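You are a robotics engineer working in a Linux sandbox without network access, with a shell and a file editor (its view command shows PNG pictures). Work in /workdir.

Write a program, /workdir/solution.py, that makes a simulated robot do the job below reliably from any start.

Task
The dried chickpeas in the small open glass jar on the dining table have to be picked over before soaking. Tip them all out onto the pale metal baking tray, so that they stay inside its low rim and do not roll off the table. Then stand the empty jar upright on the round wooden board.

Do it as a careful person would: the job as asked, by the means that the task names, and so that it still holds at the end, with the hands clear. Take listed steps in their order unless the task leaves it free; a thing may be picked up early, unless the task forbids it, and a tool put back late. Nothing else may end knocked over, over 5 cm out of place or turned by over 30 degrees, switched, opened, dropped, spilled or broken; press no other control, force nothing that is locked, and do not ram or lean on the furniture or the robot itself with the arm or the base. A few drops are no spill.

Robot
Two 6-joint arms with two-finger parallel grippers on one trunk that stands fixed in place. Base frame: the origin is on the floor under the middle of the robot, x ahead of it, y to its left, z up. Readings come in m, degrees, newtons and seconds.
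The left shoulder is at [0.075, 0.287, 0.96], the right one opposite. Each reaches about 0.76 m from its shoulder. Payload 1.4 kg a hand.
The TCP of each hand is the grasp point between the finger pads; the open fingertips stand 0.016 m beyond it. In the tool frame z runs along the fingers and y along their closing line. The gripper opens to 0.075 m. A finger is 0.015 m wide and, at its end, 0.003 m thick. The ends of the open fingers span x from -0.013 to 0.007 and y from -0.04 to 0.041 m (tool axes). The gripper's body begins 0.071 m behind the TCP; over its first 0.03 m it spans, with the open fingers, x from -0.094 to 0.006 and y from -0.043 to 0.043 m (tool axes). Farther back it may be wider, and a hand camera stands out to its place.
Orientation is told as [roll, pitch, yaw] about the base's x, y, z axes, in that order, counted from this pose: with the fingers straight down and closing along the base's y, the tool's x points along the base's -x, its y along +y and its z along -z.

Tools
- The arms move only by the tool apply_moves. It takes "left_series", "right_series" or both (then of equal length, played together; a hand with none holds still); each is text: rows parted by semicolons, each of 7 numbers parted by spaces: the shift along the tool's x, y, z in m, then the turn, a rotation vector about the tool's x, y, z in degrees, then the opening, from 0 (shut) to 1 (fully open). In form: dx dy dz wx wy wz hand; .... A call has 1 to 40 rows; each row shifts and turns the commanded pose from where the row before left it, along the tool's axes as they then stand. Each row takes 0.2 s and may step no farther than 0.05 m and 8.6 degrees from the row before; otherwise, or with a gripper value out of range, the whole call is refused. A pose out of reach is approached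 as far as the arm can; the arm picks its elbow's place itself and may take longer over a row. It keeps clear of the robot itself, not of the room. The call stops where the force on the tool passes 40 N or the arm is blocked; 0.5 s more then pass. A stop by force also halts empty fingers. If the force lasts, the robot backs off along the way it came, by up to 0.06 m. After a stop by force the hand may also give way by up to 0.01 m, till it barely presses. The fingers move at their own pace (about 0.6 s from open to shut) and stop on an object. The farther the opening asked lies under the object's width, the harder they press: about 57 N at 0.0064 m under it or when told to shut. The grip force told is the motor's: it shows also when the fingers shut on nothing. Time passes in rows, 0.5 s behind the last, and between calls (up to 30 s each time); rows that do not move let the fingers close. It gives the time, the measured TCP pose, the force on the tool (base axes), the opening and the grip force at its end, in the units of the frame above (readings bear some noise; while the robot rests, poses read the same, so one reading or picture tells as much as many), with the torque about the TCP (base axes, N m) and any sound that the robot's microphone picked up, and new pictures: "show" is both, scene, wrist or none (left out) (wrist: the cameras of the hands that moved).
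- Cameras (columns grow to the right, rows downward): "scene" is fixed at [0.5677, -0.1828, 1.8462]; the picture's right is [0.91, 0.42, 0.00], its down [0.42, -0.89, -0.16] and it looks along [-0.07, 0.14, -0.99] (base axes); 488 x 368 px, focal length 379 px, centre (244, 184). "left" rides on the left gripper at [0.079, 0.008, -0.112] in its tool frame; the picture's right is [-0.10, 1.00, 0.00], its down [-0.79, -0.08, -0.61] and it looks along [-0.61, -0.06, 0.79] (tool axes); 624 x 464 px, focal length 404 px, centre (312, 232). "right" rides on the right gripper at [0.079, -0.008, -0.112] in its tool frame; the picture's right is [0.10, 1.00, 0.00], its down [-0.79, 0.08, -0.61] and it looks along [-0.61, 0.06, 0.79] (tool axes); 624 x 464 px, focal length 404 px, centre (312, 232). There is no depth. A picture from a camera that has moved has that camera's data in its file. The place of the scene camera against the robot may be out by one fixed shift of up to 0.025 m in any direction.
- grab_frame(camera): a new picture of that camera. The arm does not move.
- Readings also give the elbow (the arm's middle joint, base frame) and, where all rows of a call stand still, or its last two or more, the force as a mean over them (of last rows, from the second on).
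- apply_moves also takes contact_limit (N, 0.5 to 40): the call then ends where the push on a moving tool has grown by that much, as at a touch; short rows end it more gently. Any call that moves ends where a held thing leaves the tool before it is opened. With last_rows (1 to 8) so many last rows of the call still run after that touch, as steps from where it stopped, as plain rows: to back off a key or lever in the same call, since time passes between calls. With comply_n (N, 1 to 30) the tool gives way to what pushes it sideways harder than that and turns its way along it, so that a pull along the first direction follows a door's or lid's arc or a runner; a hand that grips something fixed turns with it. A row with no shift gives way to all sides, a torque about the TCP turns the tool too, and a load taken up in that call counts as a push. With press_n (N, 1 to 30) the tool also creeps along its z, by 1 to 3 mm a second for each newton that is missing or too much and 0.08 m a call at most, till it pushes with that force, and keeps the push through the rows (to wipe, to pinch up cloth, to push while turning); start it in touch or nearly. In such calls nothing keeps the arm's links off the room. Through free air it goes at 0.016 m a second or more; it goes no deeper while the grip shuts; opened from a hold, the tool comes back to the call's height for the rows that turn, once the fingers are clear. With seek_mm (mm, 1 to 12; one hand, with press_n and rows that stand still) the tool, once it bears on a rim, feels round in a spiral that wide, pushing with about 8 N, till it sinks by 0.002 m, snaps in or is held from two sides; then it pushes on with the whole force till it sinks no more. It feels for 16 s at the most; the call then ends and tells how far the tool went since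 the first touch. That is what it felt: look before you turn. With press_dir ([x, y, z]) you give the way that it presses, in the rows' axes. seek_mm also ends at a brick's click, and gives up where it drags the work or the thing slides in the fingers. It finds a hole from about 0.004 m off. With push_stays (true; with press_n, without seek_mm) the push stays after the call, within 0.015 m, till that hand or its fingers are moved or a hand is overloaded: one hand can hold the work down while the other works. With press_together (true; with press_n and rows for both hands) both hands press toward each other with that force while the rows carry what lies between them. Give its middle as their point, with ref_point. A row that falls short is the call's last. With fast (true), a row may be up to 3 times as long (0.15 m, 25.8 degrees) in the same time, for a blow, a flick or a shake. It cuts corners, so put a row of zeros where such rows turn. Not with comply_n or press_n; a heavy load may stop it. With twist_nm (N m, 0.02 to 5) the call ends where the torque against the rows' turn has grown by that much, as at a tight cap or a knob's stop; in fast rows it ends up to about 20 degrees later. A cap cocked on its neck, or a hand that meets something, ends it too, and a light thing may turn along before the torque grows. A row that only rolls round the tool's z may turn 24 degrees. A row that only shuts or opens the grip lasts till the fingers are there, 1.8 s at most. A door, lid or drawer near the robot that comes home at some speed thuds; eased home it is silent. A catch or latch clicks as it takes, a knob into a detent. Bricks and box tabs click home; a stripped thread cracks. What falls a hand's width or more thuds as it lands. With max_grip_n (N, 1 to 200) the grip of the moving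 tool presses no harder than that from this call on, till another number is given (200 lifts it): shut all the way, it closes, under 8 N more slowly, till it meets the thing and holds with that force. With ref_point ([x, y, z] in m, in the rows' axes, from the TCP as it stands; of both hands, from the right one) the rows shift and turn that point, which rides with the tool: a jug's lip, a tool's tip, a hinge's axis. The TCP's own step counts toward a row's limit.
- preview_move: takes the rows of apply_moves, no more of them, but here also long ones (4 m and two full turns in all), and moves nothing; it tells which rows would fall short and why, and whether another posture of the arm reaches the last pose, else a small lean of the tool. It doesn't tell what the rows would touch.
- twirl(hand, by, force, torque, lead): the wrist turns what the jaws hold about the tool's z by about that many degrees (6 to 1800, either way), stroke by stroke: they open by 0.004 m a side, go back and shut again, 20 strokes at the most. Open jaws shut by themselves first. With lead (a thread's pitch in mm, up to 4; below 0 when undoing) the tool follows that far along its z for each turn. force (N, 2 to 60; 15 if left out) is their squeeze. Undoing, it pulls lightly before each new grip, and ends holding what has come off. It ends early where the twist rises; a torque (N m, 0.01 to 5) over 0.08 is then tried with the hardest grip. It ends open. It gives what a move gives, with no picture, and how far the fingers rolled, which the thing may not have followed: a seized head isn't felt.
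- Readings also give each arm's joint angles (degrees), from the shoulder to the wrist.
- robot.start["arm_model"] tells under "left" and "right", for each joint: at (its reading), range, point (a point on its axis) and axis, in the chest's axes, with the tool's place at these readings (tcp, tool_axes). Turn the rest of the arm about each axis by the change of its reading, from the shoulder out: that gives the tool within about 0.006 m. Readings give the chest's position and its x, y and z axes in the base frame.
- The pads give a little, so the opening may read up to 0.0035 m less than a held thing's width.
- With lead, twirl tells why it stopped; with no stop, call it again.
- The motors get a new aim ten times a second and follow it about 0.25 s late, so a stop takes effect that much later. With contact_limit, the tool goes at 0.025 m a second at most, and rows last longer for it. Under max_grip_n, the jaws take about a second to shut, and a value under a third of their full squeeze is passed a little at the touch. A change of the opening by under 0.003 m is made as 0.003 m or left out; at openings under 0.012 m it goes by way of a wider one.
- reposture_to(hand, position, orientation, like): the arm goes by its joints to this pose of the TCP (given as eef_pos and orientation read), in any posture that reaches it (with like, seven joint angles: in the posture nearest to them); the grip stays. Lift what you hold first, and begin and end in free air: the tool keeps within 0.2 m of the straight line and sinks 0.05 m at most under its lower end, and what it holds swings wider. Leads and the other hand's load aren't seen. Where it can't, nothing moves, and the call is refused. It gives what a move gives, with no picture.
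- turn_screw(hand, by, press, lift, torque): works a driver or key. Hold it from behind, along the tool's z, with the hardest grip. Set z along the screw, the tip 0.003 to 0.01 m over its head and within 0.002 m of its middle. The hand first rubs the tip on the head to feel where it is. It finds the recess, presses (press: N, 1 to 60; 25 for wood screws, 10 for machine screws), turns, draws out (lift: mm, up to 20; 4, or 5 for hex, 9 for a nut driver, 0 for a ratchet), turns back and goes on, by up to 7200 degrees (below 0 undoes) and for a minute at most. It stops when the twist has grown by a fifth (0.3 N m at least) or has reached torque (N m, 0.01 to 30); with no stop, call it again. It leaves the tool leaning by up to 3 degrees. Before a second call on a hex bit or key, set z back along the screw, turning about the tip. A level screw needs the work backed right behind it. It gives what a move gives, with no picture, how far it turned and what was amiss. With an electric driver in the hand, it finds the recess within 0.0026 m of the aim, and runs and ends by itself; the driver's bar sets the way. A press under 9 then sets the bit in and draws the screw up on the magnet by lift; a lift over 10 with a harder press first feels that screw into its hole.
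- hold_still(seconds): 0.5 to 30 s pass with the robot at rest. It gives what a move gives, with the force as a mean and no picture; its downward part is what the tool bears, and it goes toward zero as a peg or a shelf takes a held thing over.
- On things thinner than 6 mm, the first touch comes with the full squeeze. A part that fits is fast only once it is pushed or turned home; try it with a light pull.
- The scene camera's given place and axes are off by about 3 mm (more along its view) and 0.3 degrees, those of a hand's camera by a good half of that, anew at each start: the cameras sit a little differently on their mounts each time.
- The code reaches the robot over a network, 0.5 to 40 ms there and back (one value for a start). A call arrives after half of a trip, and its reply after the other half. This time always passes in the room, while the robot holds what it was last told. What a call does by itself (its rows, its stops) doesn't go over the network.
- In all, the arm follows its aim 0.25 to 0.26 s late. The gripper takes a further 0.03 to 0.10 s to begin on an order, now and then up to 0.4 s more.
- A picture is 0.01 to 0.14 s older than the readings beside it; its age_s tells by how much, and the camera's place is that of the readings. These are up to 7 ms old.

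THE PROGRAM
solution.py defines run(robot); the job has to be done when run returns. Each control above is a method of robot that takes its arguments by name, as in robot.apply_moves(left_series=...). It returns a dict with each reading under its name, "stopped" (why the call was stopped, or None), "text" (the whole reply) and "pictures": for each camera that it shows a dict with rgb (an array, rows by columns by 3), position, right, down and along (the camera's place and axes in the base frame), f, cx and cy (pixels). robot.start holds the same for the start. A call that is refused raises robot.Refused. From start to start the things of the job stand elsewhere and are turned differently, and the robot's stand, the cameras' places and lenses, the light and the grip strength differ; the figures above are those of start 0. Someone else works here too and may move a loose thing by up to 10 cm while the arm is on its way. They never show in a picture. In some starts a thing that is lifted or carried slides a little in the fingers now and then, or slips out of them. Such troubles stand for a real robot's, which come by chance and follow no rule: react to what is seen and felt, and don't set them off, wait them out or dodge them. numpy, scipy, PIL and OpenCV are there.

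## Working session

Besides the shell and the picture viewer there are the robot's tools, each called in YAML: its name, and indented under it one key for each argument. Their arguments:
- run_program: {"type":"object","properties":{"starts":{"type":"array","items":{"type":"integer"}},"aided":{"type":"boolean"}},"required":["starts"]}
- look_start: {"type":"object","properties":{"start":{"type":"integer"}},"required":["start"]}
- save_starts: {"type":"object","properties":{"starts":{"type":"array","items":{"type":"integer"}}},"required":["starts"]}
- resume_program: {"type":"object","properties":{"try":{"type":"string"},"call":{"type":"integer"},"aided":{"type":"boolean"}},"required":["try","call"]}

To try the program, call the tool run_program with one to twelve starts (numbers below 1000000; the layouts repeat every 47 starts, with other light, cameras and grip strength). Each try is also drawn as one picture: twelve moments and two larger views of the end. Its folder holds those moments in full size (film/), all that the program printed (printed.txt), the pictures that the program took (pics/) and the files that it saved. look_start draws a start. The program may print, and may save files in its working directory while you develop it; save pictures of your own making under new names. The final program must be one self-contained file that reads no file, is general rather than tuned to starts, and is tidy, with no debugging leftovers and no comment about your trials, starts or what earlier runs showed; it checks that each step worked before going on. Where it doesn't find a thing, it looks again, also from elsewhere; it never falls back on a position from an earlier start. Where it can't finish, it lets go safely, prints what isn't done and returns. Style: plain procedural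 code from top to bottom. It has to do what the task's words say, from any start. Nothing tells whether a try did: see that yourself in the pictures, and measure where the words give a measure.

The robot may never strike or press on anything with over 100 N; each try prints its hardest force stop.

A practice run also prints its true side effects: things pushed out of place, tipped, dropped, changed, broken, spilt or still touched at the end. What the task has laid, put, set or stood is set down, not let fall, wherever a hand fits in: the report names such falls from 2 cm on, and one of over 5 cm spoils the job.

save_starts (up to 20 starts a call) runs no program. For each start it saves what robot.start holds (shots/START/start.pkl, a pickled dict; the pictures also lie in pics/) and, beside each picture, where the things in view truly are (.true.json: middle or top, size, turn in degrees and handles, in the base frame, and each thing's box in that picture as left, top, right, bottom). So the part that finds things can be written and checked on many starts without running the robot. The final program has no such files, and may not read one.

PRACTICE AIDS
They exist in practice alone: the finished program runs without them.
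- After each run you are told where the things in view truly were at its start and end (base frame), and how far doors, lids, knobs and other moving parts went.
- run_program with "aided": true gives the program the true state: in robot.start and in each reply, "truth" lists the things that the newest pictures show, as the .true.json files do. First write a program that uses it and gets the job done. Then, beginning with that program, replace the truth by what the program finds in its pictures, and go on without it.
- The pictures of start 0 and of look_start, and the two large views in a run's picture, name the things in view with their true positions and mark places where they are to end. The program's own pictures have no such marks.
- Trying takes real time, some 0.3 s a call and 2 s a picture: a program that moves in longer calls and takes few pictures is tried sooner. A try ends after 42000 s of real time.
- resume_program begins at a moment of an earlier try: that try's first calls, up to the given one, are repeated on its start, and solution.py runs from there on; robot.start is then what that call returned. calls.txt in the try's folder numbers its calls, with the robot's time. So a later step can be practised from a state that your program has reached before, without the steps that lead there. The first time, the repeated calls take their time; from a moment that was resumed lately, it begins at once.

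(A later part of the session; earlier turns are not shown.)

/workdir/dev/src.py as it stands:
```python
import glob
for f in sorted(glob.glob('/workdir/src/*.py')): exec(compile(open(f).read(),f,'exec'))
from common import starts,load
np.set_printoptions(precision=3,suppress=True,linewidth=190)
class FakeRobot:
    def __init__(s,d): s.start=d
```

```bash
cd /workdir && cat src/c_see.py
```

```text
# ---------------------------------------------------------------- seeing the table from above

CELL = 0.004
PLAN = np.stack(np.meshgrid(np.arange(0, 1.15, CELL), np.arange(-0.95, 0.75, CELL), indexing="ij"), -1)


def project(picture, points):
    d = points - picture["position"]
    scale = picture["f"] / np.maximum(d @ picture["along"], 1e-3)
    return np.stack([picture["cx"] - 0.5 + scale * (d @ picture["right"]),
                     picture["cy"] - 0.5 + scale * (d @ picture["down"])], -1)


def in_view(picture, pixels):
    return ((pixels > 1) & (pixels < np.array(picture["rgb"].shape[1::-1]) - 2)).all(-1)


def resample(image, pixels):
    pixels = pixels.astype(np.float32)
    return cv2.remap(image, pixels[..., 0], pixels[..., 1], cv2.INTER_LINEAR,
                     borderMode=cv2.BORDER_REPLICATE)


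def tints(rgb):
    """Logarithms of green against red, of blue against green, and of the brightness."""
    v = np.log(rgb.astype(np.float32) + 8)
    return v[..., 1] - v[..., 0], v[..., 2] - v[..., 1], v.mean(-1)


def plan_view(picture, height, blur):
    """The tints over the plan's cells at this height; green and blue count from the table's wood."""
    pixels = project(picture, at_height(PLAN, height))
    green, blue, light = tints(cv2.GaussianBlur(resample(picture["rgb"], pixels), (0, 0), blur))
    seen = in_view(picture, pixels)
    lit = seen & (light > np.log(50))
    wood = lit & (green <= np.percentile(green[lit], 50))
    return green, blue, light, seen, np.median(green[wood]), np.median(blue[wood])


def ramp(value, low, high):
    return np.clip((value - low) / (high - low), 0, 1)


def ring_mean(image, inner, outer, cell):
    n = int(outer / cell) + 1
    radius = np.hypot(*np.mgrid[-n:n + 1, -n:n + 1]) * cell
    kernel = ((radius >= inner) & (radius <= outer)).astype(np.float32)
    return cv2.filter2D(image.astype(np.float32), -1, kernel / kernel.sum())


def flat_turn(angle):
    return np.array([[np.cos(angle), -np.sin(angle)], [np.sin(angle), np.cos(angle)]])


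def outline(kind):
    """Points along the edge of the tray or the board, and the outward direction at each."""
    if kind == "board":
        outward = heading(np.arange(0, 360, 6.0))[:, :2]
        return outward * BOARD_RADIUS, outward
    sides = [(np.array(n, float), t) for n in ((0, 1), (0, -1), (1, 0), (-1, 0))
             for t in np.linspace(-0.82, 0.82, 26 if n[1] else 18)]
    return (np.array([(n + n[::-1] * t) * TRAY_HALF for n, t in sides]), np.array([n for n, _ in sides]))


def find_flat_thing(picture, kind):
    """The tray or the board: an outline of its size that is pale inside and has table outside."""
    is_tray = kind == "tray"
    edge, outward = outline(kind)
    green, blue, light, seen, wood, wood_blue = plan_view(picture, TABLE + TRAY_RIM, 1.0)
    pale = ramp(green - wood, 0.10, 0.22) * (light > np.log(60)) * seen
    if is_tray:
        pale *= ramp(blue - wood_blue, 0.08, 0.25)
    pad = 70
    pale, table = np.pad(pale, pad), np.pad(ramp(green - wood, 0.24, 0.14) * seen, pad)

    def shifted(image, offset):
        i, j = np.rint(offset / CELL).astype(int) + pad
        return image[i:i + PLAN.shape[0]:2, j:j + PLAN.shape[1]:2]

    best = 0.3
    pose = None
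    for yaw in np.radians(np.arange(0, 180 if is_tray else 1, 4)):
        r = flat_turn(yaw)
        score = sum(shifted(pale, r @ (p - n * (0.026 if is_tray else 0.014)))
                    * shifted(table, r @ (p + n * 0.012)) for p, n in zip(edge, outward)) / len(edge)
        cell = np.unravel_index(score.argmax(), score.shape)
        if score[cell] > best:
            best, pose = score[cell], np.append(PLAN[::2, ::2][cell], yaw)
    if pose is None:
        return None

    steps = np.arange(-0.018, 0.0185, 0.001)
    for _ in range(3):
        points, normals = edge @ flat_turn(pose[2]).T + pose[:2], outward @ flat_turn(pose[2]).T
        cells = np.moveaxis((points[:, None] + normals[:, None] * steps[:, None] - PLAN[0, 0]) / CELL, -1, 0)
        profile = map_coordinates(np.maximum(green - wood, 0), cells, order=1)
        fall = profile[:, :-8] - profile[:, 8:]
        good = (fall.max(1) > 0.06) & (profile[:, -1] < 0.25) & map_coordinates(seen, cells, order=0).all(1)
        if good.sum() < 12:
            return None
        found = points + normals * steps[4:-4][fall.argmax(1), None]
        pose = least_squares(
            lambda v: np.append((((found - v[:2]) @ flat_turn(v[2] * is_tray) - edge) * outward).sum(1)[good],
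                                0.01 * (v - pose)),
            pose, loss="soft_l1", f_scale=0.002).x
    return {"at": pose[:2], "yaw": pose[2], "score": best}


def tray_gap(world, xy):
    """Distance from the tray's edge; below zero inside it."""
    d = np.abs((xy - world["tray"]["at"]) @ flat_turn(world["tray"]["yaw"])) - TRAY_HALF
    return np.linalg.norm(np.maximum(d, 0), axis=-1) + np.minimum(d.max(-1), 0)


def board_gap(world, xy):
    return np.linalg.norm(xy - world["board"]["at"], axis=-1) - BOARD_RADIUS


def floor_height(world, xy):
    if board_gap(world, xy) < 0:
        return TABLE + BOARD_HEIGHT
    return TABLE + (TRAY_FLOOR if tray_gap(world, xy) < 0 else 0)


def peaks(score, places, least):
    """The places of the three highest separate peaks above the least score."""
    found = []
    while score.max() > least and len(found) < 3:
        found.append(places[np.unravel_index(score.argmax(), score.shape)])
        score = score * (np.linalg.norm(places - found[-1], axis=-1) > 0.07)
    return found


def pea_guesses(picture, world):
    """Small, grainy, pea-coloured discs that stand by themselves, the likeliest first."""
    green, blue, light, seen, wood, _ = plan_view(picture, TABLE + 0.02, 0.7)
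    grain = np.abs(light - cv2.GaussianBlur(light, (0, 0), 1.5))
    peas = ramp(green - wood, 0.08, 0.18) * ramp(green - blue, 0.12, 0.24) * (light > np.log(35)) * seen
    gap = np.minimum(tray_gap(world, PLAN), board_gap(world, PLAN))
    clutter = ring_mean(peas * ramp(grain, 0, 0.04) * (gap > 0.012), 0.05, 0.12, CELL)
    table = ring_mean(ramp(green - wood, 0.2, 0.1) * seen, 0.045, 0.065, CELL)
    score = (ring_mean(peas, 0, 0.028, CELL) * ramp(ring_mean(grain, 0, 0.026, CELL), 0, 0.06)
             * ramp(clutter, 0.11, 0.01) * ramp(table, -0.2, 0.5) * ramp(tray_gap(world, PLAN), 0.55, 0.4))
    score[gap < 0] *= 0.4
    score[(np.abs(gap) < 0.02) | (PLAN[..., 0] < PLATE_FRONT)] = 0
    return peaks(score, PLAN, max(0.08, 0.5 * score.max()))


def dark_lines(picture, distance):
    """How much darker than its surroundings each line of the mouth ring's width is."""
    light = np.log(cv2.GaussianBlur(picture["rgb"].astype(np.float32).mean(-1), (0, 0), 0.8) + 10)
    size = 2 * round(picture["f"] * 0.0022 / distance) + 3
    return cv2.morphologyEx(light, cv2.MORPH_BLACKHAT, cv2.getStructuringElement(cv2.MORPH_ELLIPSE, (size, size)))


def mouth_guesses(picture, near):
    """Dark rings of the mouth's size around this place, the clearest first."""
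    steps = np.arange(-0.2, 0.2, 0.002)
    grid = near + np.stack(np.meshgrid(steps, steps), -1)
    dark = np.clip(dark_lines(picture, 1.0), 0, 0.2)
    top = resample(dark, project(picture, at_height(grid, TABLE + JAR_HEIGHT)))
    y, x = np.mgrid[-17:18, -17:18] * 0.002
    off_ring = np.hypot(x, y) - RING_RADIUS
    on, beside = np.abs(off_ring) < 0.0016, (np.abs(off_ring + 0.007) < 0.002) | (np.abs(off_ring - 0.006) < 0.0015)
    arcs = []
    for angle in np.arange(8) * np.pi / 4:
        arc = np.cos(np.arctan2(y, x) - angle) > np.cos(np.pi / 8)
        kernel = on * arc / (on * arc).sum() - 0.7 * beside * arc / (beside * arc).sum()
        arcs.append(cv2.filter2D(top, -1, kernel.astype(np.float32)))
    return peaks(np.sort(arcs, 0)[:6].mean(0) * (np.linalg.norm(grid - near, axis=-1) < 0.16), grid, 0.045)


# ---------------------------------------------------------------- seeing the jar from the hand

def across(axis):
    a = unit(np.cross(axis, [1, 0, 0] if abs(axis[0]) < 0.8 else [0, 1, 0]))
    return np.array([a, np.cross(axis, a)])


def circle(centre, axis, radius):
    return centre + radius * heading(np.arange(0, 360, 5.0))[:, :2] @ across(axis)


def fit_ring(picture, dark, centre, axis, leeway):
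    """Draw the mouth's circle onto the dark line next to it; its axis may lean by about leeway degrees."""
    lean = across(axis)
    flat = heading(np.arange(0, 360, 5.0))[:, :2] @ lean

    def pixels(v):
        normal = unit(axis + v[3:] @ lean)
        return project(picture, v[:3] + RING_RADIUS * unit(flat - np.outer(flat @ normal, normal)))

    v = np.append(centre, [0, 0])
    scale = picture["f"] / np.linalg.norm(centre - picture["position"])
    for span in (0.004, 0.003, 0.0015, 0.0015):
        points = pixels(v)
        normals = unit(np.roll(points, -1, 0) - np.roll(points, 1, 0))[:, ::-1] * [1, -1]
        steps = np.linspace(-1, 1, 21) * max(span * scale, 2.5)
        profile = resample(dark, points[:, None] + normals[:, None] * steps[:, None])
        weight = np.maximum(profile - 0.7 * profile.max(1, keepdims=True), 0) + 1e-9
        weight *= np.abs(steps - steps[profile.argmax(1), None]) < 0.0018 * scale
        found = points + normals * (weight @ steps / weight.sum(1))[:, None]
        good = (profile.max(1) > 0.2) & in_view(picture, points)
        if good.sum() < 20:
            return None
        fit = least_squares(
            lambda w: np.append(((pixels(w) - found) * normals).sum(1)[good], w[3:] / np.radians(leeway)),
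            v, loss="soft_l1", f_scale=0.7, x_scale=[0.001, 0.001, 0.001, 0.03, 0.03])
        v = fit.x
    support = (np.abs(fit.fun[:-2]) < max(1.0, 0.0005 * scale)).sum() / len(points)
    return {"centre": v[:3], "axis": unit(axis + v[3:] @ lean), "support": support}


def find_ring(picture, guess, reach, axis=UP, depth=0.025, leeway=4):
    """The jar's mouth within reach across the axis and depth along it from the guess, or None."""
    dark = dark_lines(picture, np.linalg.norm(guess - picture["position"]))
    steps = np.arange(-reach - 0.04, reach + 0.04, 0.001)
    grid = np.stack(np.meshgrid(steps, steps), -1)
    seeds = []
    for rise in np.linspace(-depth, depth, 2 * int(depth / 0.005) + 1):
        points = guess + grid @ across(axis) + rise * axis
        pixels = project(picture, points)
        top = np.clip(resample(dark, pixels), 0, 0.45) * in_view(picture, pixels)
        score = (ring_mean(top, RING_RADIUS - 0.0013, RING_RADIUS + 0.0013, 0.001)
                 - 0.5 * ring_mean(top, RING_RADIUS - 0.007, RING_RADIUS - 0.003, 0.001)
                 - 0.5 * ring_mean(top, RING_RADIUS + 0.003, RING_RADIUS + 0.006, 0.001))
        score[np.linalg.norm(grid, axis=-1) > reach] = -1
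        for _ in range(2):
            cell = np.unravel_index(score.argmax(), score.shape)
            seeds.append((score[cell], points[cell]))
            score[np.linalg.norm(grid - grid[cell], axis=-1) < 0.008] = -1
    seeds.sort(key=lambda seed: -seed[0])
    rings = [fit_ring(picture, dark, centre, axis, leeway) for _, centre in seeds[:5]]
    rings = [r for r in rings if r and r["support"] > 0.5 and abs((r["centre"] - guess) @ axis) < depth + 0.005]
    return max(rings, key=lambda r: r["support"], default=None)


def shows_peas(picture, ring):
    """Whether a yellowish patch as large as a pea lies inside the jar's mouth."""
    green, blue, light = tints(cv2.GaussianBlur(picture["rgb"], (0, 0), 1.5))
    rim = np.rint(project(picture, circle(ring["centre"], ring["axis"], RING_RADIUS))).astype(np.int32)
    inside = cv2.fillConvexPoly(np.zeros(light.shape, np.uint8), rim, 1) > 0
    pea = inside & (blue < np.percentile(blue[inside], 75) - 0.35) & (green > blue) & (light > np.log(20))
    return cv2.erode(pea.astype(np.uint8), cv2.getStructuringElement(cv2.MORPH_ELLIPSE, (11, 11))).sum() > 20
```

```bash
cd /workdir && cat src/d_move.py src/e_plan.py
```

```text
# ---------------------------------------------------------------- moving an arm

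def measured_pose(arm):
    reading, hand = arm["shared"]["reading"], arm["hand"]
    axes = Rotation.from_euler("xyz", reading[hand + "_orientation"], degrees=True).as_matrix() @ aim(0, 90)
    return np.array(reading[hand + "_eef_pos"]), axes


def measured_joints(arm):
    return solve_joints(arm, *measured_pose(arm))[0]


def grip_width(arm):
    return arm["shared"]["reading"][arm["hand"] + "_gripper_width"]


def holds_jar(arm):
    return arm["opening"] == 0 and 0.045 < grip_width(arm) < 0.074


def make_arms(robot):
    shared = {"robot": robot, "reading": robot.start}
    arms = {}
    for hand in HANDS:
        arm = dict(arm_geometry(robot.start, hand), hand=hand, shared=shared, opening=1, lead=np.zeros(6), way_up=[])
        arm["command"] = measured_pose(arm)
        arms[hand] = arm
    return arms


def take_picture(arm, camera):
    return arm["shared"]["robot"].grab_frame(camera=camera)["pictures"][camera]


def send_rows(arm, rows):
    series = "; ".join(" ".join("%.6f" % v for v in row) for row in rows)
    reading = arm["shared"]["robot"].apply_moves(**{arm["hand"] + "_series": series}, show="none")
    arm["shared"]["reading"] = reading
    if reading["stopped"]:
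        arm["command"], arm["lead"] = measured_pose(arm), np.zeros(6)
        raise Trouble("the %s arm was stopped: %s" % (arm["hand"], reading["stopped"]))


def work_fingers(arm, openings):
    """Go through these openings with the arm at rest."""
    arm["opening"] = openings[-1]
    send_rows(arm, [[0] * 6 + [opening] for opening in openings])


def play(arm, poses):
    """Command the tool through these poses, in at least one row each."""
    rows, ends = [], []
    tcp, axes = arm["command"]
    for next_tcp, next_axes in poses:
        shift, spin = next_tcp - tcp, Rotation.from_matrix(axes.T @ next_axes).as_rotvec()
        n = int(max(np.linalg.norm(shift) / 0.04, np.degrees(np.linalg.norm(spin)) / 8)) + 1
        for _ in range(n):
            rows.append([*axes.T @ shift / n, *np.degrees(spin) / n, arm["opening"]])
            tcp, axes = tcp + shift / n, axes @ turn(spin / n)
            ends.append((tcp, axes))
    for i in range(0, len(rows), 40):
        send_rows(arm, rows[i:i + 40])
        arm["command"] = ends[i:i + 40][-1]


def drive(arm, path, lead=None):
    """Run through these joint angles. The soft joints trail, so the command runs ahead by a lead."""
    lead = arm["lead"] if lead is None else np.clip(lead, -4, 4)
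    low, high = arm["range"].T + [[0.5], [-0.5]]
    low[2] = np.degrees(arm["bend"]) + 10
    leads = np.linspace(arm["lead"], lead, len(path) + 1)[1:]
    arm["lead"] = lead
    play(arm, [tool_pose(arm, np.clip(q + d, low, high)) for q, d in zip(path, leads)])


def intended_joints(arm):
    return solve_joints(arm, *arm["command"])[0] - arm["lead"]


def lag(arm):
    """The lead that would make up for how far the arm now trails."""
    return solve_joints(arm, *arm["command"])[0] - measured_joints(arm)


def mended_lead(arm):
    return 0.4 * arm["lead"] + 0.6 * lag(arm)


def slide(arm, tcp, axes, step=0.012, lead=None):
    """A short, straight move."""
    start, start_axes = tool_pose(arm, intended_joints(arm))
    spin = Rotation.from_matrix(start_axes.T @ axes).as_rotvec()
    n = int(max(np.linalg.norm(tcp - start) / step, np.degrees(np.linalg.norm(spin)) / 4)) + 1
    share = np.arange(1, n + 1)[:, None] / n
    path, spare = solve_joints(arm, start + (tcp - start) * share, start_axes @ turn(spin * share))
    if spare[-1] < -4:
        raise Trouble("a pose is out of the %s arm's reach" % arm["hand"])
    drive(arm, path, lead)


def outer_points(arm, tcp, axes):
    """Points that enclose the hand, and the jar if it holds it."""
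    points = [HAND_POINTS]
    if holds_jar(arm):
        points += [circle(arm["mouth"] - down * arm["jar_axis"], arm["jar_axis"], radius)[::6]
                   for down, radius in ((0, NECK_RADIUS), (0.028, JAR_RADIUS), (JAR_HEIGHT, JAR_RADIUS))]
    return tcp[..., None, :] + np.vstack(points) @ np.swapaxes(axes, -1, -2)


def lowest_point(arm, tcp, axes):
    return outer_points(arm, tcp, axes)[..., 2].min(-1)


def travel(arm, tcp, axes, step=6.0, lead=None):
    """A long move by the joints, kept from dipping under its ends or onto the robot's plate."""
    start, goal = intended_joints(arm), solve_joints(arm, within_reach(arm, tcp, axes), axes)[0]
    first, last = lowest_point(arm, *tool_pose(arm, start)), lowest_point(arm, tcp, axes)
    n = int(np.abs((goal - start) * [1.5, 1.5, 1, 1, 1, 1]).max() / step) + 1
    path = []
    for share in np.arange(1, n + 1) / n:
        joints = start + (goal - start) * share
        p, r = tool_pose(arm, joints)
        points = hand_points(p, r)
        rise = first + (last - first) * share - lowest_point(arm, p, r)
        over_plate = points[points[:, 0] < PLATE_FRONT + 0.02, 2]
        if share < 1 and len(over_plate):
            rise = max(rise, PLATE_TOP + 0.02 - over_plate.min())
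        level, spare = solve_joints(arm, within_reach(arm, p + rise * UP, r), r)
        path.append(level if spare > -3 else joints)
    drive(arm, path, lead)


def withdraw(arm, direction, distance):
    """Go straight this way, as far as the arm gets."""
    tcp, axes = tool_pose(arm, intended_joints(arm))
    for length in np.arange(distance, 0.003, -0.01):
        if solve_joints(arm, tcp + length * direction, axes)[1] > -3:
            slide(arm, tcp + length * direction, axes, step=0.016)
            return


def rise_to(arm, height):
    withdraw(arm, UP, height - lowest_point(arm, *measured_pose(arm)))


def park(arm):
    """Draw the empty hand back over its own shoulder, clear of the table and the other arm."""
    yaw = PARK_YAW[arm["hand"]]
    tcp = at_height(arm["base"], PLATE_TOP + 0.22) + 0.2 * heading(yaw)
    if np.linalg.norm(measured_pose(arm)[0] - tcp) > 0.03:
        rise_to(arm, TABLE + JAR_HEIGHT + 0.05)
        travel(arm, tcp, aim(yaw, 55), step=7.5, lead=np.zeros(6))


# ---------------------------------------------------------------- choosing grips, places and the pour

def seat(pitch):
    """Where the mouth of the held jar is to lie, in tool axes."""
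    level = np.cos(np.radians(pitch))
    return aim(0, pitch).T @ [-0.004 * level, 0, 0.0075 * abs(level) - 0.002]


def way_back(axes, pitch):
    """The direction from which the open hand comes, so that the jar stays in its camera's view."""
    if pitch > 90:
        return UP
    return axes @ turn([0, np.radians(max(35 - pitch / 2, 0)), 0]) @ [0, 0, -1]


def best_grip(arm, foot, pitch, side=0):
    """The best yaw to hold a jar that stands at foot (one or many), and its merit: usable above zero."""
    if pitch > 120:
        offsets = np.concatenate([s * np.arange(70, 141, 5) for s in ([side] if side else [1, -1])])
        liking, enough = np.where(offsets > 0, 1, 0.84), 15
    else:
        offsets = np.arange(-90, 91, 15)
        liking, enough = 1 / (1 + np.abs(offsets) / 120), 10
    out = foot[..., :2] - arm["base"]
    yaws = np.degrees(np.arctan2(out[..., 1], out[..., 0]))[..., None] + offsets
    axes = aim(yaws.ravel(), pitch).reshape(yaws.shape + (3, 3))
    tcp = foot[..., None, :] + JAR_HEIGHT * UP - axes @ seat(pitch)
    spare = np.min([solve_joints(arm, tcp + lift, axes)[1] - need for lift, need in
                    ((0, 6), (CARRY_HEIGHT * UP, 4), (HOVER * way_back(axes, pitch), 0))], 0)
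    spare = np.minimum(spare, 500 * (plate_gap(hand_points(tcp, axes)) - 0.02))
    merit = np.where(spare > 0, np.minimum(spare, enough) * liking, spare)
    return np.take_along_axis(yaws, merit.argmax(-1)[..., None], -1)[..., 0], merit.max(-1)


def trust(world, hand, pitch):
    """A grip counts for less each time it has failed where the jar now stands."""
    return 0.6 ** world["failed"].count((hand, pitch))


def best_carry(arms, world, start, goals, liking):
    """The merit of carrying the jar from start (one or many) to any goal; the best hand, pitch and goal."""
    merits, ways = [], []
    for hand in HANDS:
        for pitch, quality in CARRY_PITCHES.items():
            at_goals = best_grip(arms[hand], goals, pitch)[1] * liking
            merit = np.minimum(best_grip(arms[hand], start, pitch)[1], at_goals.max())
            merits.append(merit * quality * trust(world, hand, pitch))
            ways.append((hand, pitch, goals[at_goals.argmax()]))
    return np.max(merits, 0), ways[np.argmax([merit.max() for merit in merits])]


def foot_at(world, xy):
    return at_height(xy, floor_height(world, xy))


def board_places(world):
    """Places for the jar around the board's middle, and the liking for each."""
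    offsets = np.vstack([[0, 0]] + [r * heading(np.arange(0, 360, 30))[:, :2] for r in (0.02, 0.04)])
    return at_height(world["board"]["at"] + offsets, TABLE + BOARD_HEIGHT), 1 - 6 * np.linalg.norm(offsets, axis=1)


def stations(arms, world):
    """Bare places on the table from which the job can go on, and the liking for each.

    Table is taken to be only where the jar has stood, and between things that have stood on it."""
    grid = PLAN[::4, ::4].reshape(-1, 2)
    hull = ConvexHull(np.vstack(world["table"])).equations
    inside = np.append(0.012 - (grid @ hull[:, :2].T + hull[:, 2]).max(1), np.ones(len(world["stood"])))
    grid = np.vstack([grid] + world["stood"])
    room = np.min([inside, tray_gap(world, grid), board_gap(world, grid)], 0) - JAR_RADIUS
    places, room = at_height(grid[room > 0.008], TABLE), room[room > 0.008]
    if not len(places):
        raise Trouble("there is no bare place on the table")
    if world["emptied"]:
        onward = best_carry(arms, world, places, *board_places(world))[0]
    else:
        onward = best_grip(arms["right"], places, POUR_PITCH)[1] - POUR_MERIT
    if onward.max() <= 0:
        onward = np.full(len(places), 1.0)
    liking = ramp(onward, 0, 8) * ramp(room, 0, 0.05)
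    return places[liking > 0], liking[liking > 0] / liking.max()


def landing_spots(arm, world):
    """Spots for the peas, well inside the tray and at several distances from the arm, the best first."""
    grid = PLAN[::2, ::2].reshape(-1, 2)
    margin, reach = -tray_gap(world, grid), np.linalg.norm(grid - arm["base"], axis=1)
    score = (np.minimum(margin, 0.115) - 0.05 * np.linalg.norm(grid - world["tray"]["at"], axis=1)
             - 0.5 * np.maximum(reach - 0.62, 0) - 0.3 * np.maximum(0.54 - reach, 0))
    best = [np.argmax(np.where(np.abs(reach - r) < 0.01, score, -1)) for r in np.arange(0.42, 0.75, 0.02)]
    return [grid[i] for i in sorted(best, key=lambda i: -score[i]) if margin[i] > 0.04]


def pour_poses(arm, spot, tilt):
    """All poses in reach that tilt the jar so far, with its lip as low over the spot as is safe."""
    flow, lean = (a.ravel() for a in np.meshgrid(np.arange(-180, 180, 5.0), np.arange(-180, 180, 5.0)))
    jar = Rotation.from_euler("ZYZ", np.stack([flow, tilt + 0 * flow, -lean], 1), degrees=True).as_matrix()
    held = np.vstack([across(arm["jar_axis"]), arm["jar_axis"]])
    out = spot - arm["base"]
    short = max(np.linalg.norm(out) - 0.58, 0) * ramp(tilt, 100, 40)
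    lip = at_height(spot - short * unit(out), 0) + heading(flow) * np.interp(tilt, [60, 110], [0.03, -0.045])
    axes = jar @ held
    tcp = lip - np.einsum("nij,nj->ni", jar, NECK_RADIUS * heading(lean) + held @ arm["mouth"])
    points = outer_points(arm, tcp, axes)
    height = TABLE + CARRY_HEIGHT - points[..., 2].min(1)
    joints, spare = solve_joints(arm, tcp + height[:, None] * UP, axes)
    usable = (spare > 4) & (plate_gap(points + height[:, None, None] * UP) > 0.02)
    return joints[usable], height[usable] - TABLE


def chain_poses(arm, spot, tilts):
    """Joint angles for each tilt: the smoothest chain of poses that keeps the peas' fall short, or None."""
    layers, links, cost = [intended_joints(arm)[None]], [], np.zeros(1)
    for tilt in tilts:
        joints, fall = pour_poses(arm, spot, tilt)
        if not len(joints):
            return None
        steps = cdist(joints, layers[-1], "sqeuclidean") / (1e3 if links else 1e4) + cost
        links.append(steps.argmin(1))
        layers.append(joints)
        cost = steps.min(1) + fall * (100 if 85 < tilt < 150 else 20)
    i, path = cost.argmin(), []
    for joints, link in zip(layers[::-1], links[::-1]):
        path.insert(0, joints[i])
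        i = link[i]
    return np.array(path) if np.abs(np.diff(path, axis=0)).max() < 28 else None


def spreading_swings(arm, world, spot):
    """How far the arm's first joint may swing to either side with the peas still landing well inside the rim."""
    out = spot - arm["base"]
    angles = np.linspace(-SPREAD, SPREAD, 21) / np.linalg.norm(out)
    margins = np.array([-tray_gap(world, arm["base"] + flat_turn(angle) @ out) for angle in angles])
    return np.degrees(angles[margins >= min(0.07, margins.max())][[0, -1]]) * arm["sign"][0]


def plan_pour(arm, world):
    """The tilts, their joint angles and the swings; where the arm falls short, first or last tilts are left out."""
    for tilts in (TILTS, TILTS[2:], TILTS[2:-1]):
        for spot in landing_spots(arm, world):
            path = chain_poses(arm, spot, tilts)
            if path is not None:
                return tilts, path, spreading_swings(arm, world, spot)
    raise Trouble("the tray is out of the arm's reach")
```

```bash
cd /workdir && cat src/f_job.py
```

```text
# ---------------------------------------------------------------- finding the things

def look_at(arm, world, kinds):
    """Find the tray or the board anew in the scene camera; gives the picture and how far they have moved."""
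    picture, moved = take_picture(arm, "scene"), 0
    for kind in kinds:
        found = find_flat_thing(picture, kind)
        if found:
            if kind in world:
                swing = abs(np.sin(found["yaw"] - world[kind]["yaw"])) * TRAY_HALF[0]
                moved = max(moved, np.linalg.norm(found["at"] - world[kind]["at"]) + swing)
            world[kind] = found
            world["table"].append(found["at"] + outline(kind)[0] @ flat_turn(found["yaw"]).T)
    return picture, moved


def guess_jar(picture, world):
    """The likeliest place of the jar at which no hand camera has looked in vain."""
    peas = [] if world["emptied"] else pea_guesses(picture, world)
    last = world["last_seen"]
    if last is None:
        last = peas[0] if peas else (world["tray"]["at"] + world["board"]["at"]) / 2
    guesses = [xy for xy in peas if np.linalg.norm(xy - last) < 0.16] + mouth_guesses(picture, last) + [last] + peas
    guesses += list(last + 0.1 * heading(np.arange(0, 360, 60))[:, :2])
    for xy in guesses:
        if all(np.linalg.norm(xy - tried) > 0.03 for tried in world["tried"]):
            return xy
    world["tried"] = []
    raise Trouble("the jar is not to be seen")


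def survey(arms, world):
    """With the arms out of the way, find the tray, the board and, if its place is in doubt, the jar."""
    for arm in arms.values():
        park(arm)
    picture, _ = look_at(arms["right"], world, ("tray", "board"))
    if "tray" not in world or "board" not in world:
        raise Trouble("the tray or the board is not to be seen")
    if world["jar"] is None:
        world["jar"] = guess_jar(picture, world)


def jar_seen(world, xy):
    world.update(jar=xy, last_seen=xy, tried=[])


def jar_lost(world, xy):
    world.update(jar=None, last_seen=xy, tried=[])


# ---------------------------------------------------------------- taking the jar and setting it down

def lean_of(sight):
    """The hand leans against its readings; the standing jar shows by how much."""
    return turn(np.cross(UP, unit(sight["up"])))


def sight_mouth(arm, sight, reach):
    """Look for the standing jar's mouth near where it was sighted; gives its place and its axis, or None."""
    tcp, lean = measured_pose(arm)[0], lean_of(sight)
    ring = find_ring(take_picture(arm, arm["hand"]), tcp + lean @ (sight["mouth"] - tcp), reach, unit(sight["up"]))
    return ring and (ring["centre"] - tcp, ring["axis"])


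def track_jar(arm, world, sight, reach):
    """Take a new sight of the jar from above it; it has to stand about where the grip was planned for."""
    seen = sight_mouth(arm, sight, reach)
    if not seen:
        world["tried"].append(world["jar"])
        world["jar"] = None
        raise Trouble("the jar is not where it was expected")
    sight["up"] = sight["up"] + seen[1]
    sight["mouth"] = measured_pose(arm)[0] + lean_of(sight).T @ seen[0]
    jar_seen(world, sight["mouth"][:2])
    if np.linalg.norm(world["jar"] - sight["planned"]) > 0.045:
        raise Trouble("the jar stands elsewhere")


def close_in(arm, world, pitch):
    """Bring the open fingers around the jar's neck, guided by the hand camera."""
    foot = foot_at(world, world["jar"])
    level = aim(best_grip(arm, foot, pitch)[0], pitch)
    back, grasp = way_back(level, pitch), -level @ seat(pitch)
    sight = {"mouth": foot + JAR_HEIGHT * UP, "up": 0.3 * UP, "planned": foot[:2]}
    travel(arm, sight["mouth"] + grasp + HOVER * back, level)
    track_jar(arm, world, sight, 0.12)

    for _ in range(4):
        slide(arm, sight["mouth"] + grasp + NEAR * back, lean_of(sight) @ level, 0.01, mended_lead(arm))
        track_jar(arm, world, sight, 0.06)
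        aside = np.linalg.norm(np.cross(sight["mouth"] + grasp - measured_pose(arm)[0], back))
        if aside < 0.003:
            break
    if aside > 0.007:
        raise Trouble("the hand does not come to rest over the jar")

    for _ in range(4):
        slide(arm, sight["mouth"] + grasp, lean_of(sight) @ level, 0.008, mended_lead(arm))
        tcp, seen = measured_pose(arm)[0], sight_mouth(arm, sight, 0.025)
        if seen:
            mouth = tcp + lean_of(sight).T @ seen[0]
            if np.linalg.norm(mouth[:2] - world["jar"]) > 0.011 or seen[1] @ unit(sight["up"]) < np.cos(0.2):
                raise Trouble("the jar gives way to the fingers")
            sight["mouth"] = mouth
        miss = np.linalg.norm((sight["mouth"] + grasp - tcp) * [1, 1, 1.5])
        if miss < 0.004:
            break
    if miss > 0.014:
        raise Trouble("the fingers do not get down around the jar's neck")
    arm.update(pitch=pitch, mouth=seat(pitch), jar_axis=level.T @ UP, skew=level.T @ lean_of(sight) @ level)


def check_hold(arm):
    """Make sure that the jar is still in the fingers, and measure how it sits in them."""
    if not holds_jar(arm):
        raise Trouble("the jar is not in the fingers")
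    picture = take_picture(arm, arm["hand"])
    tcp, axes = measured_pose(arm)
    ring = find_ring(picture, tcp + axes @ arm["mouth"], 0.012, axes @ arm["jar_axis"], 0.015)
    if ring:
        arm["mouth"] = axes.T @ (ring["centre"] - tcp)
        arm["jar_axis"] = unit(axes.T @ ring["axis"] * [1, 0, 1])
    return picture, ring


def pick_up(arm, world, pitch):
    """Grip the jar's neck and lift the jar a little."""
    world["failed"].append((arm["hand"], pitch))
    close_in(arm, world, pitch)
    world["placed"] = False
    # Nearly shut, the fingers are seated on the jar's shoulder, or they would ride up off the short neck.
    work_fingers(arm, [0.94, 0.88, 0.83, 0.78])
    withdraw(arm, -UP, 0.007)
    work_fingers(arm, [0.73, 0, 0])
    if not 0.05 < grip_width(arm) < 0.06:
        let_go(arm)
        jar_lost(world, world["jar"])
        raise Trouble("the fingers missed the jar's neck")
    world["stood"].append(world["jar"])
    world["table"].append(world["jar"] + JAR_RADIUS * heading(np.arange(0, 360, 30))[:, :2])
    world["failed"] = []
    axes = tool_pose(arm, intended_joints(arm))[1]
    lifted = within_reach(arm, measured_pose(arm)[0] + CARRY_HEIGHT * UP, axes)
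    slide(arm, lifted, axes)
    slide(arm, lifted, axes, lead=lag(arm))
    check_hold(arm)


def let_go(arm):
    work_fingers(arm, [0.74, 0.8, 0.9, 1, 1])
    withdraw(arm, way_back(arm["command"][1], arm["pitch"]), HOVER)


def wrist_side(arm):
    return -np.sign(intended_joints(arm)[5] * arm["sign"][2])


def carry_over(arm, foot):
    """Bring the jar, upright and low, over this place; gives the pose in which it would stand there."""
    slid = np.degrees(np.arctan2(-arm["jar_axis"][2], -arm["jar_axis"][0])) % 360 - arm["pitch"]
    pitch = arm["pitch"] + np.sign(slid) * np.clip(abs(slid) - 3, 0, 25)
    axes = aim(best_grip(arm, foot, pitch, wrist_side(arm))[0], pitch) @ arm["skew"]
    tcp = foot + JAR_HEIGHT * UP - axes @ arm["mouth"]
    travel(arm, tcp + CARRY_HEIGHT * UP, axes, step=4)
    return tcp, axes


def set_down(arm, world, foot):
    """Lower the jar onto this place till the arm stops following, let go, and see that the jar stands."""
    check_hold(arm)
    tcp, axes = carry_over(arm, foot)
    slide(arm, tcp + 0.018 * UP, axes, step=0.008, lead=lag(arm))
    reached = [measured_pose(arm)[0][2]]
    for height in np.arange(0.012, -0.05, -0.006):
        slide(arm, tcp + height * UP, axes, step=0.004)
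        reached.append(measured_pose(arm)[0][2])
        if len(reached) > 2 and reached[-3] - reached[-1] < 0.0025:
            break
    slide(arm, tcp + (height + 0.006) * UP, axes)
    if not holds_jar(arm):
        raise Trouble("the jar is not in the fingers")
    tcp, axes = measured_pose(arm)
    sight = {"mouth": tcp + axes @ arm["mouth"], "up": axes @ arm["jar_axis"] + UP}
    jar_lost(world, sight["mouth"][:2])
    let_go(arm)
    seen = sight_mouth(arm, sight, 0.05)
    if seen:
        sight["up"] = seen[1]
        jar_seen(world, (measured_pose(arm)[0] + lean_of(sight).T @ seen[0])[:2])


def put_aside(arms, arm, world):
    """Stand the held jar on a bare place from which the job can go on."""
    places, liking = stations(arms, world)
    merit = best_grip(arm, places, arm["pitch"], wrist_side(arm))[1]
    foot = places[np.argmax(np.where(merit > 0, np.minimum(merit, 8) * liking, merit))]
    carry_over(arm, foot)
    set_down(arm, world, foot)


def move_jar(arms, world):
    """Carry the jar to a bare place from which the job can go on."""
    merit, (hand, pitch, foot) = best_carry(arms, world, foot_at(world, world["jar"]), *stations(arms, world))
    if merit < -3:
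        world["tried"].append(world["jar"])
        world["jar"] = None
        raise Trouble("the jar is out of reach")
    pick_up(arms[hand], world, pitch)
    carry_over(arms[hand], foot)
    set_down(arms[hand], world, foot)


# ---------------------------------------------------------------- the steps of the job

def follow_tilts(arm, path, rows, swings=(0,)):
    for i, joints in enumerate(path):
        goal = joints + [swings[i % len(swings)], 0, 0, 0, 0, 0]
        drive(arm, np.linspace(intended_joints(arm), goal, rows + 1)[1:], mended_lead(arm))
        if not holds_jar(arm):
            raise Trouble("the jar is not in the fingers")
        arm["way_up"].insert(0, joints)


def turn_upright(arm):
    """Take the tilted jar back the way it came, a little higher."""
    poses = [tool_pose(arm, joints) for joints in arm["way_up"]]
    arm["way_up"] = []
    if poses:
        drive(arm, [solve_joints(arm, tcp + 0.01 * UP, axes)[0] for tcp, axes in poses])


def check_seat(arm, world):
    """A jar that has slid to the fingertips is better gripped anew before it is tipped."""
    if (seat(POUR_PITCH) - arm["mouth"]) @ arm["jar_axis"] > 0.009 and world["regrips"] < 2:
        world["regrips"] += 1
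        raise Trouble("the jar has slid to the fingertips")


def pour(arm, world):
    """Tip the held jar slowly over the tray till its mouth shows no more peas; tells whether it did.

    The jar swings from side to side meanwhile, so that the peas do not heap up higher than the rim."""
    for _ in range(3):
        check_seat(arm, world)
        tilts, path, swings = plan_pour(arm, world)
        travel(arm, *tool_pose(arm, path[0]), step=4)
        if look_at(arm, world, ("tray",))[1] < 0.015:
            break
    check_hold(arm)
    check_seat(arm, world)
    arm["way_up"] = [path[0]]
    follow_tilts(arm, path[tilts < 90][2::2], 4)
    follow_tilts(arm, path[tilts > 90], 7, swings)
    for _ in range(3):
        work_fingers(arm, [0] * 4)
        picture, ring = check_hold(arm)
        if not ring or not shows_peas(picture, ring):
            return True
        drive(arm, path[[-1, -2, -1, -2, -1]])
    return False


def empty_jar(arms, world):
    arm = arms["right"]
    if best_grip(arm, foot_at(world, world["jar"]), POUR_PITCH)[1] * trust(world, "right", POUR_PITCH) < POUR_MERIT:
        move_jar(arms, world)
        return
    pick_up(arm, world, POUR_PITCH)
    world["emptied"] = pour(arm, world)
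    turn_upright(arm)
    check_hold(arm)
    put_aside(arms, arm, world)


def stand_on_board(arms, world):
    merit, (hand, pitch, foot) = best_carry(arms, world, foot_at(world, world["jar"]), *board_places(world))
    if merit <= 0:
        move_jar(arms, world)
        return
    arm = arms[hand]
    pick_up(arm, world, pitch)
    carry_over(arm, foot)
    if look_at(arm, world, ("board",))[1] > 0.02:
        places, liking = board_places(world)
        merit = best_grip(arm, places, pitch)[1] * liking
        if merit.max() <= 0:
            raise Trouble("the board has been moved out of this grip's reach")
        foot = places[merit.argmax()]
    set_down(arm, world, foot)
    world["placed"] = True


def free_hands(arms, world):
    """Set down a jar that is still held, and open a hand that has lost it."""
    for arm in arms.values():
        if holds_jar(arm):
            turn_upright(arm)
            rise_to(arm, TABLE + CARRY_HEIGHT)
            put_aside(arms, arm, world)
        elif arm["opening"] == 0:
            jar_lost(world, measured_pose(arm)[0][:2])
            arm["way_up"] = []
            rise_to(arm, TABLE + JAR_HEIGHT + 0.03)
            work_fingers(arm, [1])


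def is_done(world):
    return world["emptied"] and world["placed"] and board_gap(world, world["jar"]) < -2 * JAR_RADIUS


def run(robot):
    arms = make_arms(robot)
    world = {"jar": None, "last_seen": None, "tried": [], "stood": [], "table": [], "failed": [], "regrips": 0,
             "emptied": False, "placed": False}
    for _ in range(20):
        try:
            free_hands(arms, world)
            survey(arms, world)
            if is_done(world):
                print("Done: the chickpeas lie on the tray and the empty jar stands on the board.")
                return
            if world["emptied"]:
                stand_on_board(arms, world)
            else:
                empty_jar(arms, world)
        except (Trouble, robot.Refused) as trouble:
            print("Taking the job up again:", trouble)
    try:
        free_hands(arms, world)
        for arm in arms.values():
            park(arm)
    except (Trouble, robot.Refused) as trouble:
        print("The hands could not be cleared:", trouble)
    print("Not done:", "the jar is not known to stand on the board." if world["emptied"]
          else "the jar has not been emptied onto the tray, nor stood on the board.")
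```

run_program:
  starts: [4,10,28,41,0,13]
  aided: true

```text
start 4: the program ran to its end; ended at 227 s after 169 calls; force stops 0; side effects: none; picture: runs/022_start4/film.png
truly, at the start (base frame, m): jelly jar middle [0.371, -0.035, 0.8], turned -27.0 degrees; baking tray middle [0.672, -0.149, 0.764], turned 45.0 degrees; round serving board middle [0.438, 0.198, 0.763], turned 45.0 degrees
truly, at the end (base frame, m): jelly jar middle [0.438, 0.192, 0.816], turned -11.0 degrees; baking tray middle [0.672, -0.149, 0.764], turned 45.0 degrees; round serving board middle [0.438, 0.198, 0.763], turned 45.0 degrees; wicker flower vase middle [0.436, 0.583, 0.919], turned 45.0 degrees
Taking the job up again: the right arm was stopped: stopped in row 4 (right hand): the held thing left the too
Taking the job up again: the right arm was stopped: stopped in row 4 (right hand): the held thing left the too
Taking the job up again: the right arm was stopped: stopped in row 1 (right hand): the held thing left the too
Taking the job up again: the right arm was stopped: stopped in row 1 (right hand): the held thing left the too
Taking the job up again: the right arm was stopped: stopped in row 1 (right hand): the held thing left the too
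Taking the job up again: the jar stands elsewhere
Taking the job up again: the left arm was stopped: stopped in row 4 (left hand): the held thing left the tool;
Done: the chickpeas lie on the tray and the empty jar stands on the board.

start 10: the program ran to its end; ended at 129 s after 92 calls; force stops 0; side effects: none; picture: runs/022_start10/film.png
truly, at the start (base frame, m): jelly jar middle [0.484, -0.07, 0.8], turned -56.0 degrees; baking tray middle [0.778, -0.113, 0.764], turned 45.0 degrees; round serving board middle [0.441, 0.183, 0.763], turned -132.0 degrees
truly, at the end (base frame, m): jelly jar middle [0.43, 0.184, 0.816], turned -16.0 degrees; baking tray middle [0.778, -0.113, 0.764], turned 45.0 degrees; round serving board middle [0.441, 0.183, 0.763], turned -132.0 degrees; wicker flower vase middle [0.542, 0.618, 0.919], turned 45.0 degrees
truly, parts that move: far table leaf slides from 0 (shut) to 300 (open) mm: 0 at the start, 0 to 0 on the way, 0 at the end
Taking the job up again: the jar is not where it was expected
Done: the chickpeas lie on the tray and the empty jar stands on the board.

start 28: the program ran to its end; ended at 155 s after 126 calls; force stops 0; side effects: none; picture: runs/022_start28/film.png
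truly, at the start (base frame, m): jelly jar middle [0.575, -0.032, 0.8], turned -47.0 degrees; baking tray middle [0.742, -0.149, 0.764], turned 45.0 degrees; round serving board middle [0.509, 0.198, 0.763], turned 45.0 degrees; far table leaf middle [0.414, 0.399, 0.72], slid to 0.0 (shut 0.0, open 0.3)
truly, at the end (base frame, m): jelly jar middle [0.518, 0.19, 0.816], turned -22.0 degrees; baking tray middle [0.742, -0.149, 0.764], turned 45.0 degrees; round serving board middle [0.509, 0.198, 0.763], turned 45.0 degrees; wicker flower vase middle [0.506, 0.583, 0.919], turned 45.0 degrees
truly, parts that move: far table leaf slides from 0 (shut) to 300 (open) mm: 0 at the start, 0 to 0 on the way, 0 at the end; near table leaf slides from 0 (shut) to 300 (open) mm: 0 at the start, 0 to 0 on the way, 0 at the end
Done: the chickpeas lie on the tray and the empty jar stands on the board.

start 41: the program ran to its end; ended at 299 s after 217 calls; force stops 0; side effects: none; picture: runs/022_start41/film.png
truly, at the start (base frame, m): jelly jar middle [0.404, 0.154, 0.8], turned 33.0 degrees; baking tray middle [0.57, -0.23, 0.764], turned 0.0 degrees; round serving board middle [0.65, 0.18, 0.763], turned 0.0 degrees
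truly, at the end (base frame, m): jelly jar middle [0.652, 0.167, 0.816], turned 52.0 degrees; baking tray middle [0.57, -0.23, 0.764], turned 0.0 degrees; round serving board middle [0.65, 0.18, 0.763], turned 0.0 degrees
truly, parts that move: far table leaf slides from 0 (shut) to 300 (open) mm: 0 at the start, 0 to 0 on the way, 0 at the end
Taking the job up again: the right arm was stopped: stopped in row 4 (right hand): the held thing left the too
Taking the job up again: the fingers do not get down around the jar's neck
Taking the job up again: the fingers do not get down around the jar's neck
Taking the job up again: the fingers do not get down around the jar's neck
Taking the job up again: the jar is not where it was expected
Done: the chickpeas lie on the tray and the empty jar stands on the board.

start 0: the program ran to its end; ended at 113 s after 80 calls; force stops 0; side effects: none; picture: runs/022_start0/film.png
truly, at the start (base frame, m): jelly jar middle [0.523, -0.089, 0.8], turned -144.0 degrees; baking tray middle [0.742, -0.149, 0.764], turned 45.0 degrees; round serving board middle [0.509, 0.198, 0.763], turned 45.0 degrees
truly, at the end (base frame, m): jelly jar middle [0.511, 0.207, 0.816], turned -120.0 degrees; baking tray middle [0.742, -0.149, 0.764], turned 45.0 degrees; round serving board middle [0.509, 0.198, 0.763], turned 45.0 degrees; wicker flower vase middle [0.506, 0.583, 0.919], turned 45.0 degrees
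truly, parts that move: far table leaf slides from 0 (shut) to 300 (open) mm: 0 at the start, 0 to 0 on the way, 0 at the end; near table leaf slides from 0 (shut) to 300 (open) mm: 0 at the start, 0 to 0 on the way, 0 at the end
Done: the chickpeas lie on the tray and the empty jar stands on the board.

start 13: the program ran to its end; ended at 109 s after 81 calls; force stops 0; side effects: none; picture: runs/022_start13/film.png
truly, at the start (base frame, m): jelly jar middle [0.389, 0.133, 0.8], turned -86.0 degrees; baking tray middle [0.57, -0.23, 0.764], turned 0.0 degrees; round serving board middle [0.65, 0.18, 0.763], turned 0.0 degrees
truly, at the end (base frame, m): jelly jar middle [0.62, 0.207, 0.816], turned -68.0 degrees; baking tray middle [0.57, -0.23, 0.764], turned 0.0 degrees; round serving board middle [0.65, 0.18, 0.763], turned 0.0 degrees
truly, parts that move: far table leaf slides from 0 (shut) to 300 (open) mm: 0 at the start, 0 to 0 on the way, 0 at the end; near table leaf slides from 0 (shut) to 300 (open) mm: 0 at the start, 0 to 0 on the way, 0 at the end
Done: the chickpeas lie on the tray and the empty jar stands on the board.
```

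```bash
cd /workdir && cat dev/log.py; cat dev/ends.py; ls runs | tail -20
```

```text
# ---- development only
import pickle, time, traceback
np.set_printoptions(precision=4, suppress=True, linewidth=200)
_run = run
LOG = []
TRACE = []
_print = print


def print(*a):
    TRACE.append(" ".join(str(x) for x in a))
    if not TRACE[-1].startswith(("[", " ")):
        _print(TRACE[-1][:110])


class Proxy:
    def __init__(self, robot):
        self.r, self.start, self.Refused, self.n = robot, robot.start, robot.Refused, 0

    def __getattr__(self, name):
        def call(**kw):
            r = getattr(self.r, name)(**kw)
            self.n += 1
            small = {k: v for k, v in r.items() if k != "pictures"}
            small["pictures"] = {c: {k: v for k, v in p.items() if k != "rgb"} for c, p in (r.get("pictures") or {}).items()}
            LOG.append((name, kw, small))
            msg = "[%d] %s" % (self.n, name if name != "apply_moves" else "")
            for h in HANDS:
                if h + "_series" in kw:
                    rows = kw[h + "_series"].count(";") + 1
                    msg += " t %.1f %s x%d at %s w %.4f gf %.0f F %s" % (r["clock"], h, rows, np.array(r[h + "_eef_pos"]), r[h + "_gripper_width"], r[h + "_gripper_force"], r[h + "_ft_force"])
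            if name == "grab_frame":
                msg += " " + kw["camera"]
                t = r.get("truth")
                if isinstance(t, dict):
                    t = t.get("things", t)
                for x in t or []:
                    if "jar" in x["name"]:
                        msg += " TRUE jar %s" % x["centre"]
            if r.get("stopped"):
                msg += " STOPPED " + str(r["stopped"])
            for k in r:
                if "sound" in k and r[k]:
                    msg += " SOUND " + str(r[k])
            print(msg)
            return r
        return call


def _wrap(name, after=None, before=None):
    inner = globals()[name]

    def outer(*a, **k):
        if before:
            before(*a, **k)
        r = inner(*a, **k)
        if after:
            after(r, *a, **k)
        return r
    globals()[name] = outer


def _true_jar():
    t = LOG[-1][2].get("truth")
    t = t.get("things", t) if isinstance(t, dict) else t
    return next((np.array(x["centre"]) for x in t or [] if "jar" in x["name"]), None)


def _held(r, arm):
    tcp, axes = measured_pose(arm)
    c, t = tcp + axes @ (arm["mouth"] - 0.045 * arm["jar_axis"]), _true_jar()
    print("   HELD mouth %s depth %.1f pitch %.0f tilt %.0f true-read %s" % (np.round(1000 * arm["mouth"], 1), 1000 * arm["mouth"] @ arm["jar_axis"], np.degrees(np.arctan2(-arm["jar_axis"][2], -arm["jar_axis"][0])) % 360,
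          np.degrees(np.arccos((axes @ arm["jar_axis"])[2])), None if t is None else np.round(1000 * (t - c))))


_wrap("find_ring", lambda r, *a, **k: print("   ring", r and "%s axis %s sup %.2f" % (r["centre"], np.round(r["axis"], 2), r["support"])))
_wrap("check_hold", _held)
_wrap("chain_poses", lambda r, arm, spot, tilts: print("   spot", spot, tilts[0], tilts[-1], r is not None))
_wrap("spreading_swings", lambda r, arm, world, spot: print("   swings", r, "margin %.3f" % -tray_gap(world, spot)))
_wrap("find_flat_thing", lambda r, p, kind: print("   ", kind, r and "%s yaw %.0f score %.2f" % (r["at"], np.degrees(r["yaw"]), r["score"])))
_wrap("pea_guesses", lambda r, *a: print("    pea guesses", r))
_wrap("mouth_guesses", lambda r, *a: print("    mouth guesses", r))
_wrap("guess_jar", lambda r, *a: print("    guess", r))
_wrap("shows_peas", lambda r, *a: print("    PEAS", r))
_wrap("best_carry", lambda r, *a: print("    carry", "%.1f" % np.max(r[0]), r[1]))
_wrap("track_jar", lambda r, arm, world, sight, reach: print("    sight", sight["mouth"], "off", np.round(1000 * (sight["mouth"] - measured_pose(arm)[0]), 1)))
_wrap("pick_up", before=lambda arm, world, pitch: print(" == PICK", arm["hand"], pitch, world["jar"]))
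_wrap("set_down", before=lambda arm, world, foot: print(" == SET", foot))


def run(robot):
    t = time.process_time()
    try:
        _run(Proxy(robot))
    except Exception:
        print("CRASH", traceback.format_exc()[-100:])
        print(" " + traceback.format_exc())
    print(" cpu %.1f" % (time.process_time() - t))
    open("trace.txt", "w").write("\n".join(TRACE) + "\n")
    pickle.dump(LOG, open("log.pkl", "wb"))
# plan views of the tray and board from the last scene picture of each run
from src import *
import sys,glob,json,re,os
from PIL import Image,ImageDraw
def pic(f):
    p=json.load(open(f[:-4]+'.json')); p={k:np.array(v) if isinstance(v,list) else v for k,v in p.items()}; p['rgb']=np.array(Image.open(f).convert('RGB')); return p
if __name__=='__main__':
    runs=sys.argv[2:]; cols=4; W=Image.new('RGB',(cols*390,-(-len(runs)//cols)*300))
    for i,r in enumerate(runs):
        p=pic(sorted(glob.glob(r+'/pics/*_scene.png'))[-1]); t=find_flat_thing(p,'tray')
        g=np.stack(np.meshgrid(np.arange(-195,195),np.arange(-150,150)),-1)*.0014*[1,-1]
        im=Image.fromarray(cv2.remap(p['rgb'],*np.moveaxis(project(p,at_height(g@flat_turn(t['yaw']).T+t['at'],TABLE+.006)).astype(np.float32),-1,0),cv2.INTER_CUBIC)); d=ImageDraw.Draw(im)
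        f=r+'/trace.txt' if os.path.exists(r+'/trace.txt') else r+'/printed.txt'
        for m in re.findall(r'spot \[(.*?)\].*True',open(f).read()):
            x,y=(np.array(m.split(),float)-t['at'])@flat_turn(t['yaw'])/.0014*[1,-1]+[195,150]; d.line((x-8,y,x+8,y),fill='blue'); d.line((x,y-8,x,y+8),fill='blue')
        d.text((3,3),r.split('/')[-1],fill=(0,0,255)); W.paste(im,(i%cols*390,i//cols*300))
    W.save(sys.argv[1])
008_start44
009_start10
010_start10
011_start10
012_start10
013_start10
014_start10
015_start10
016_start10
017_start10
018_start10
019_start10
020_start10
021_start10
022_start0
022_start10
022_start13
022_start28
022_start4
022_start41
```

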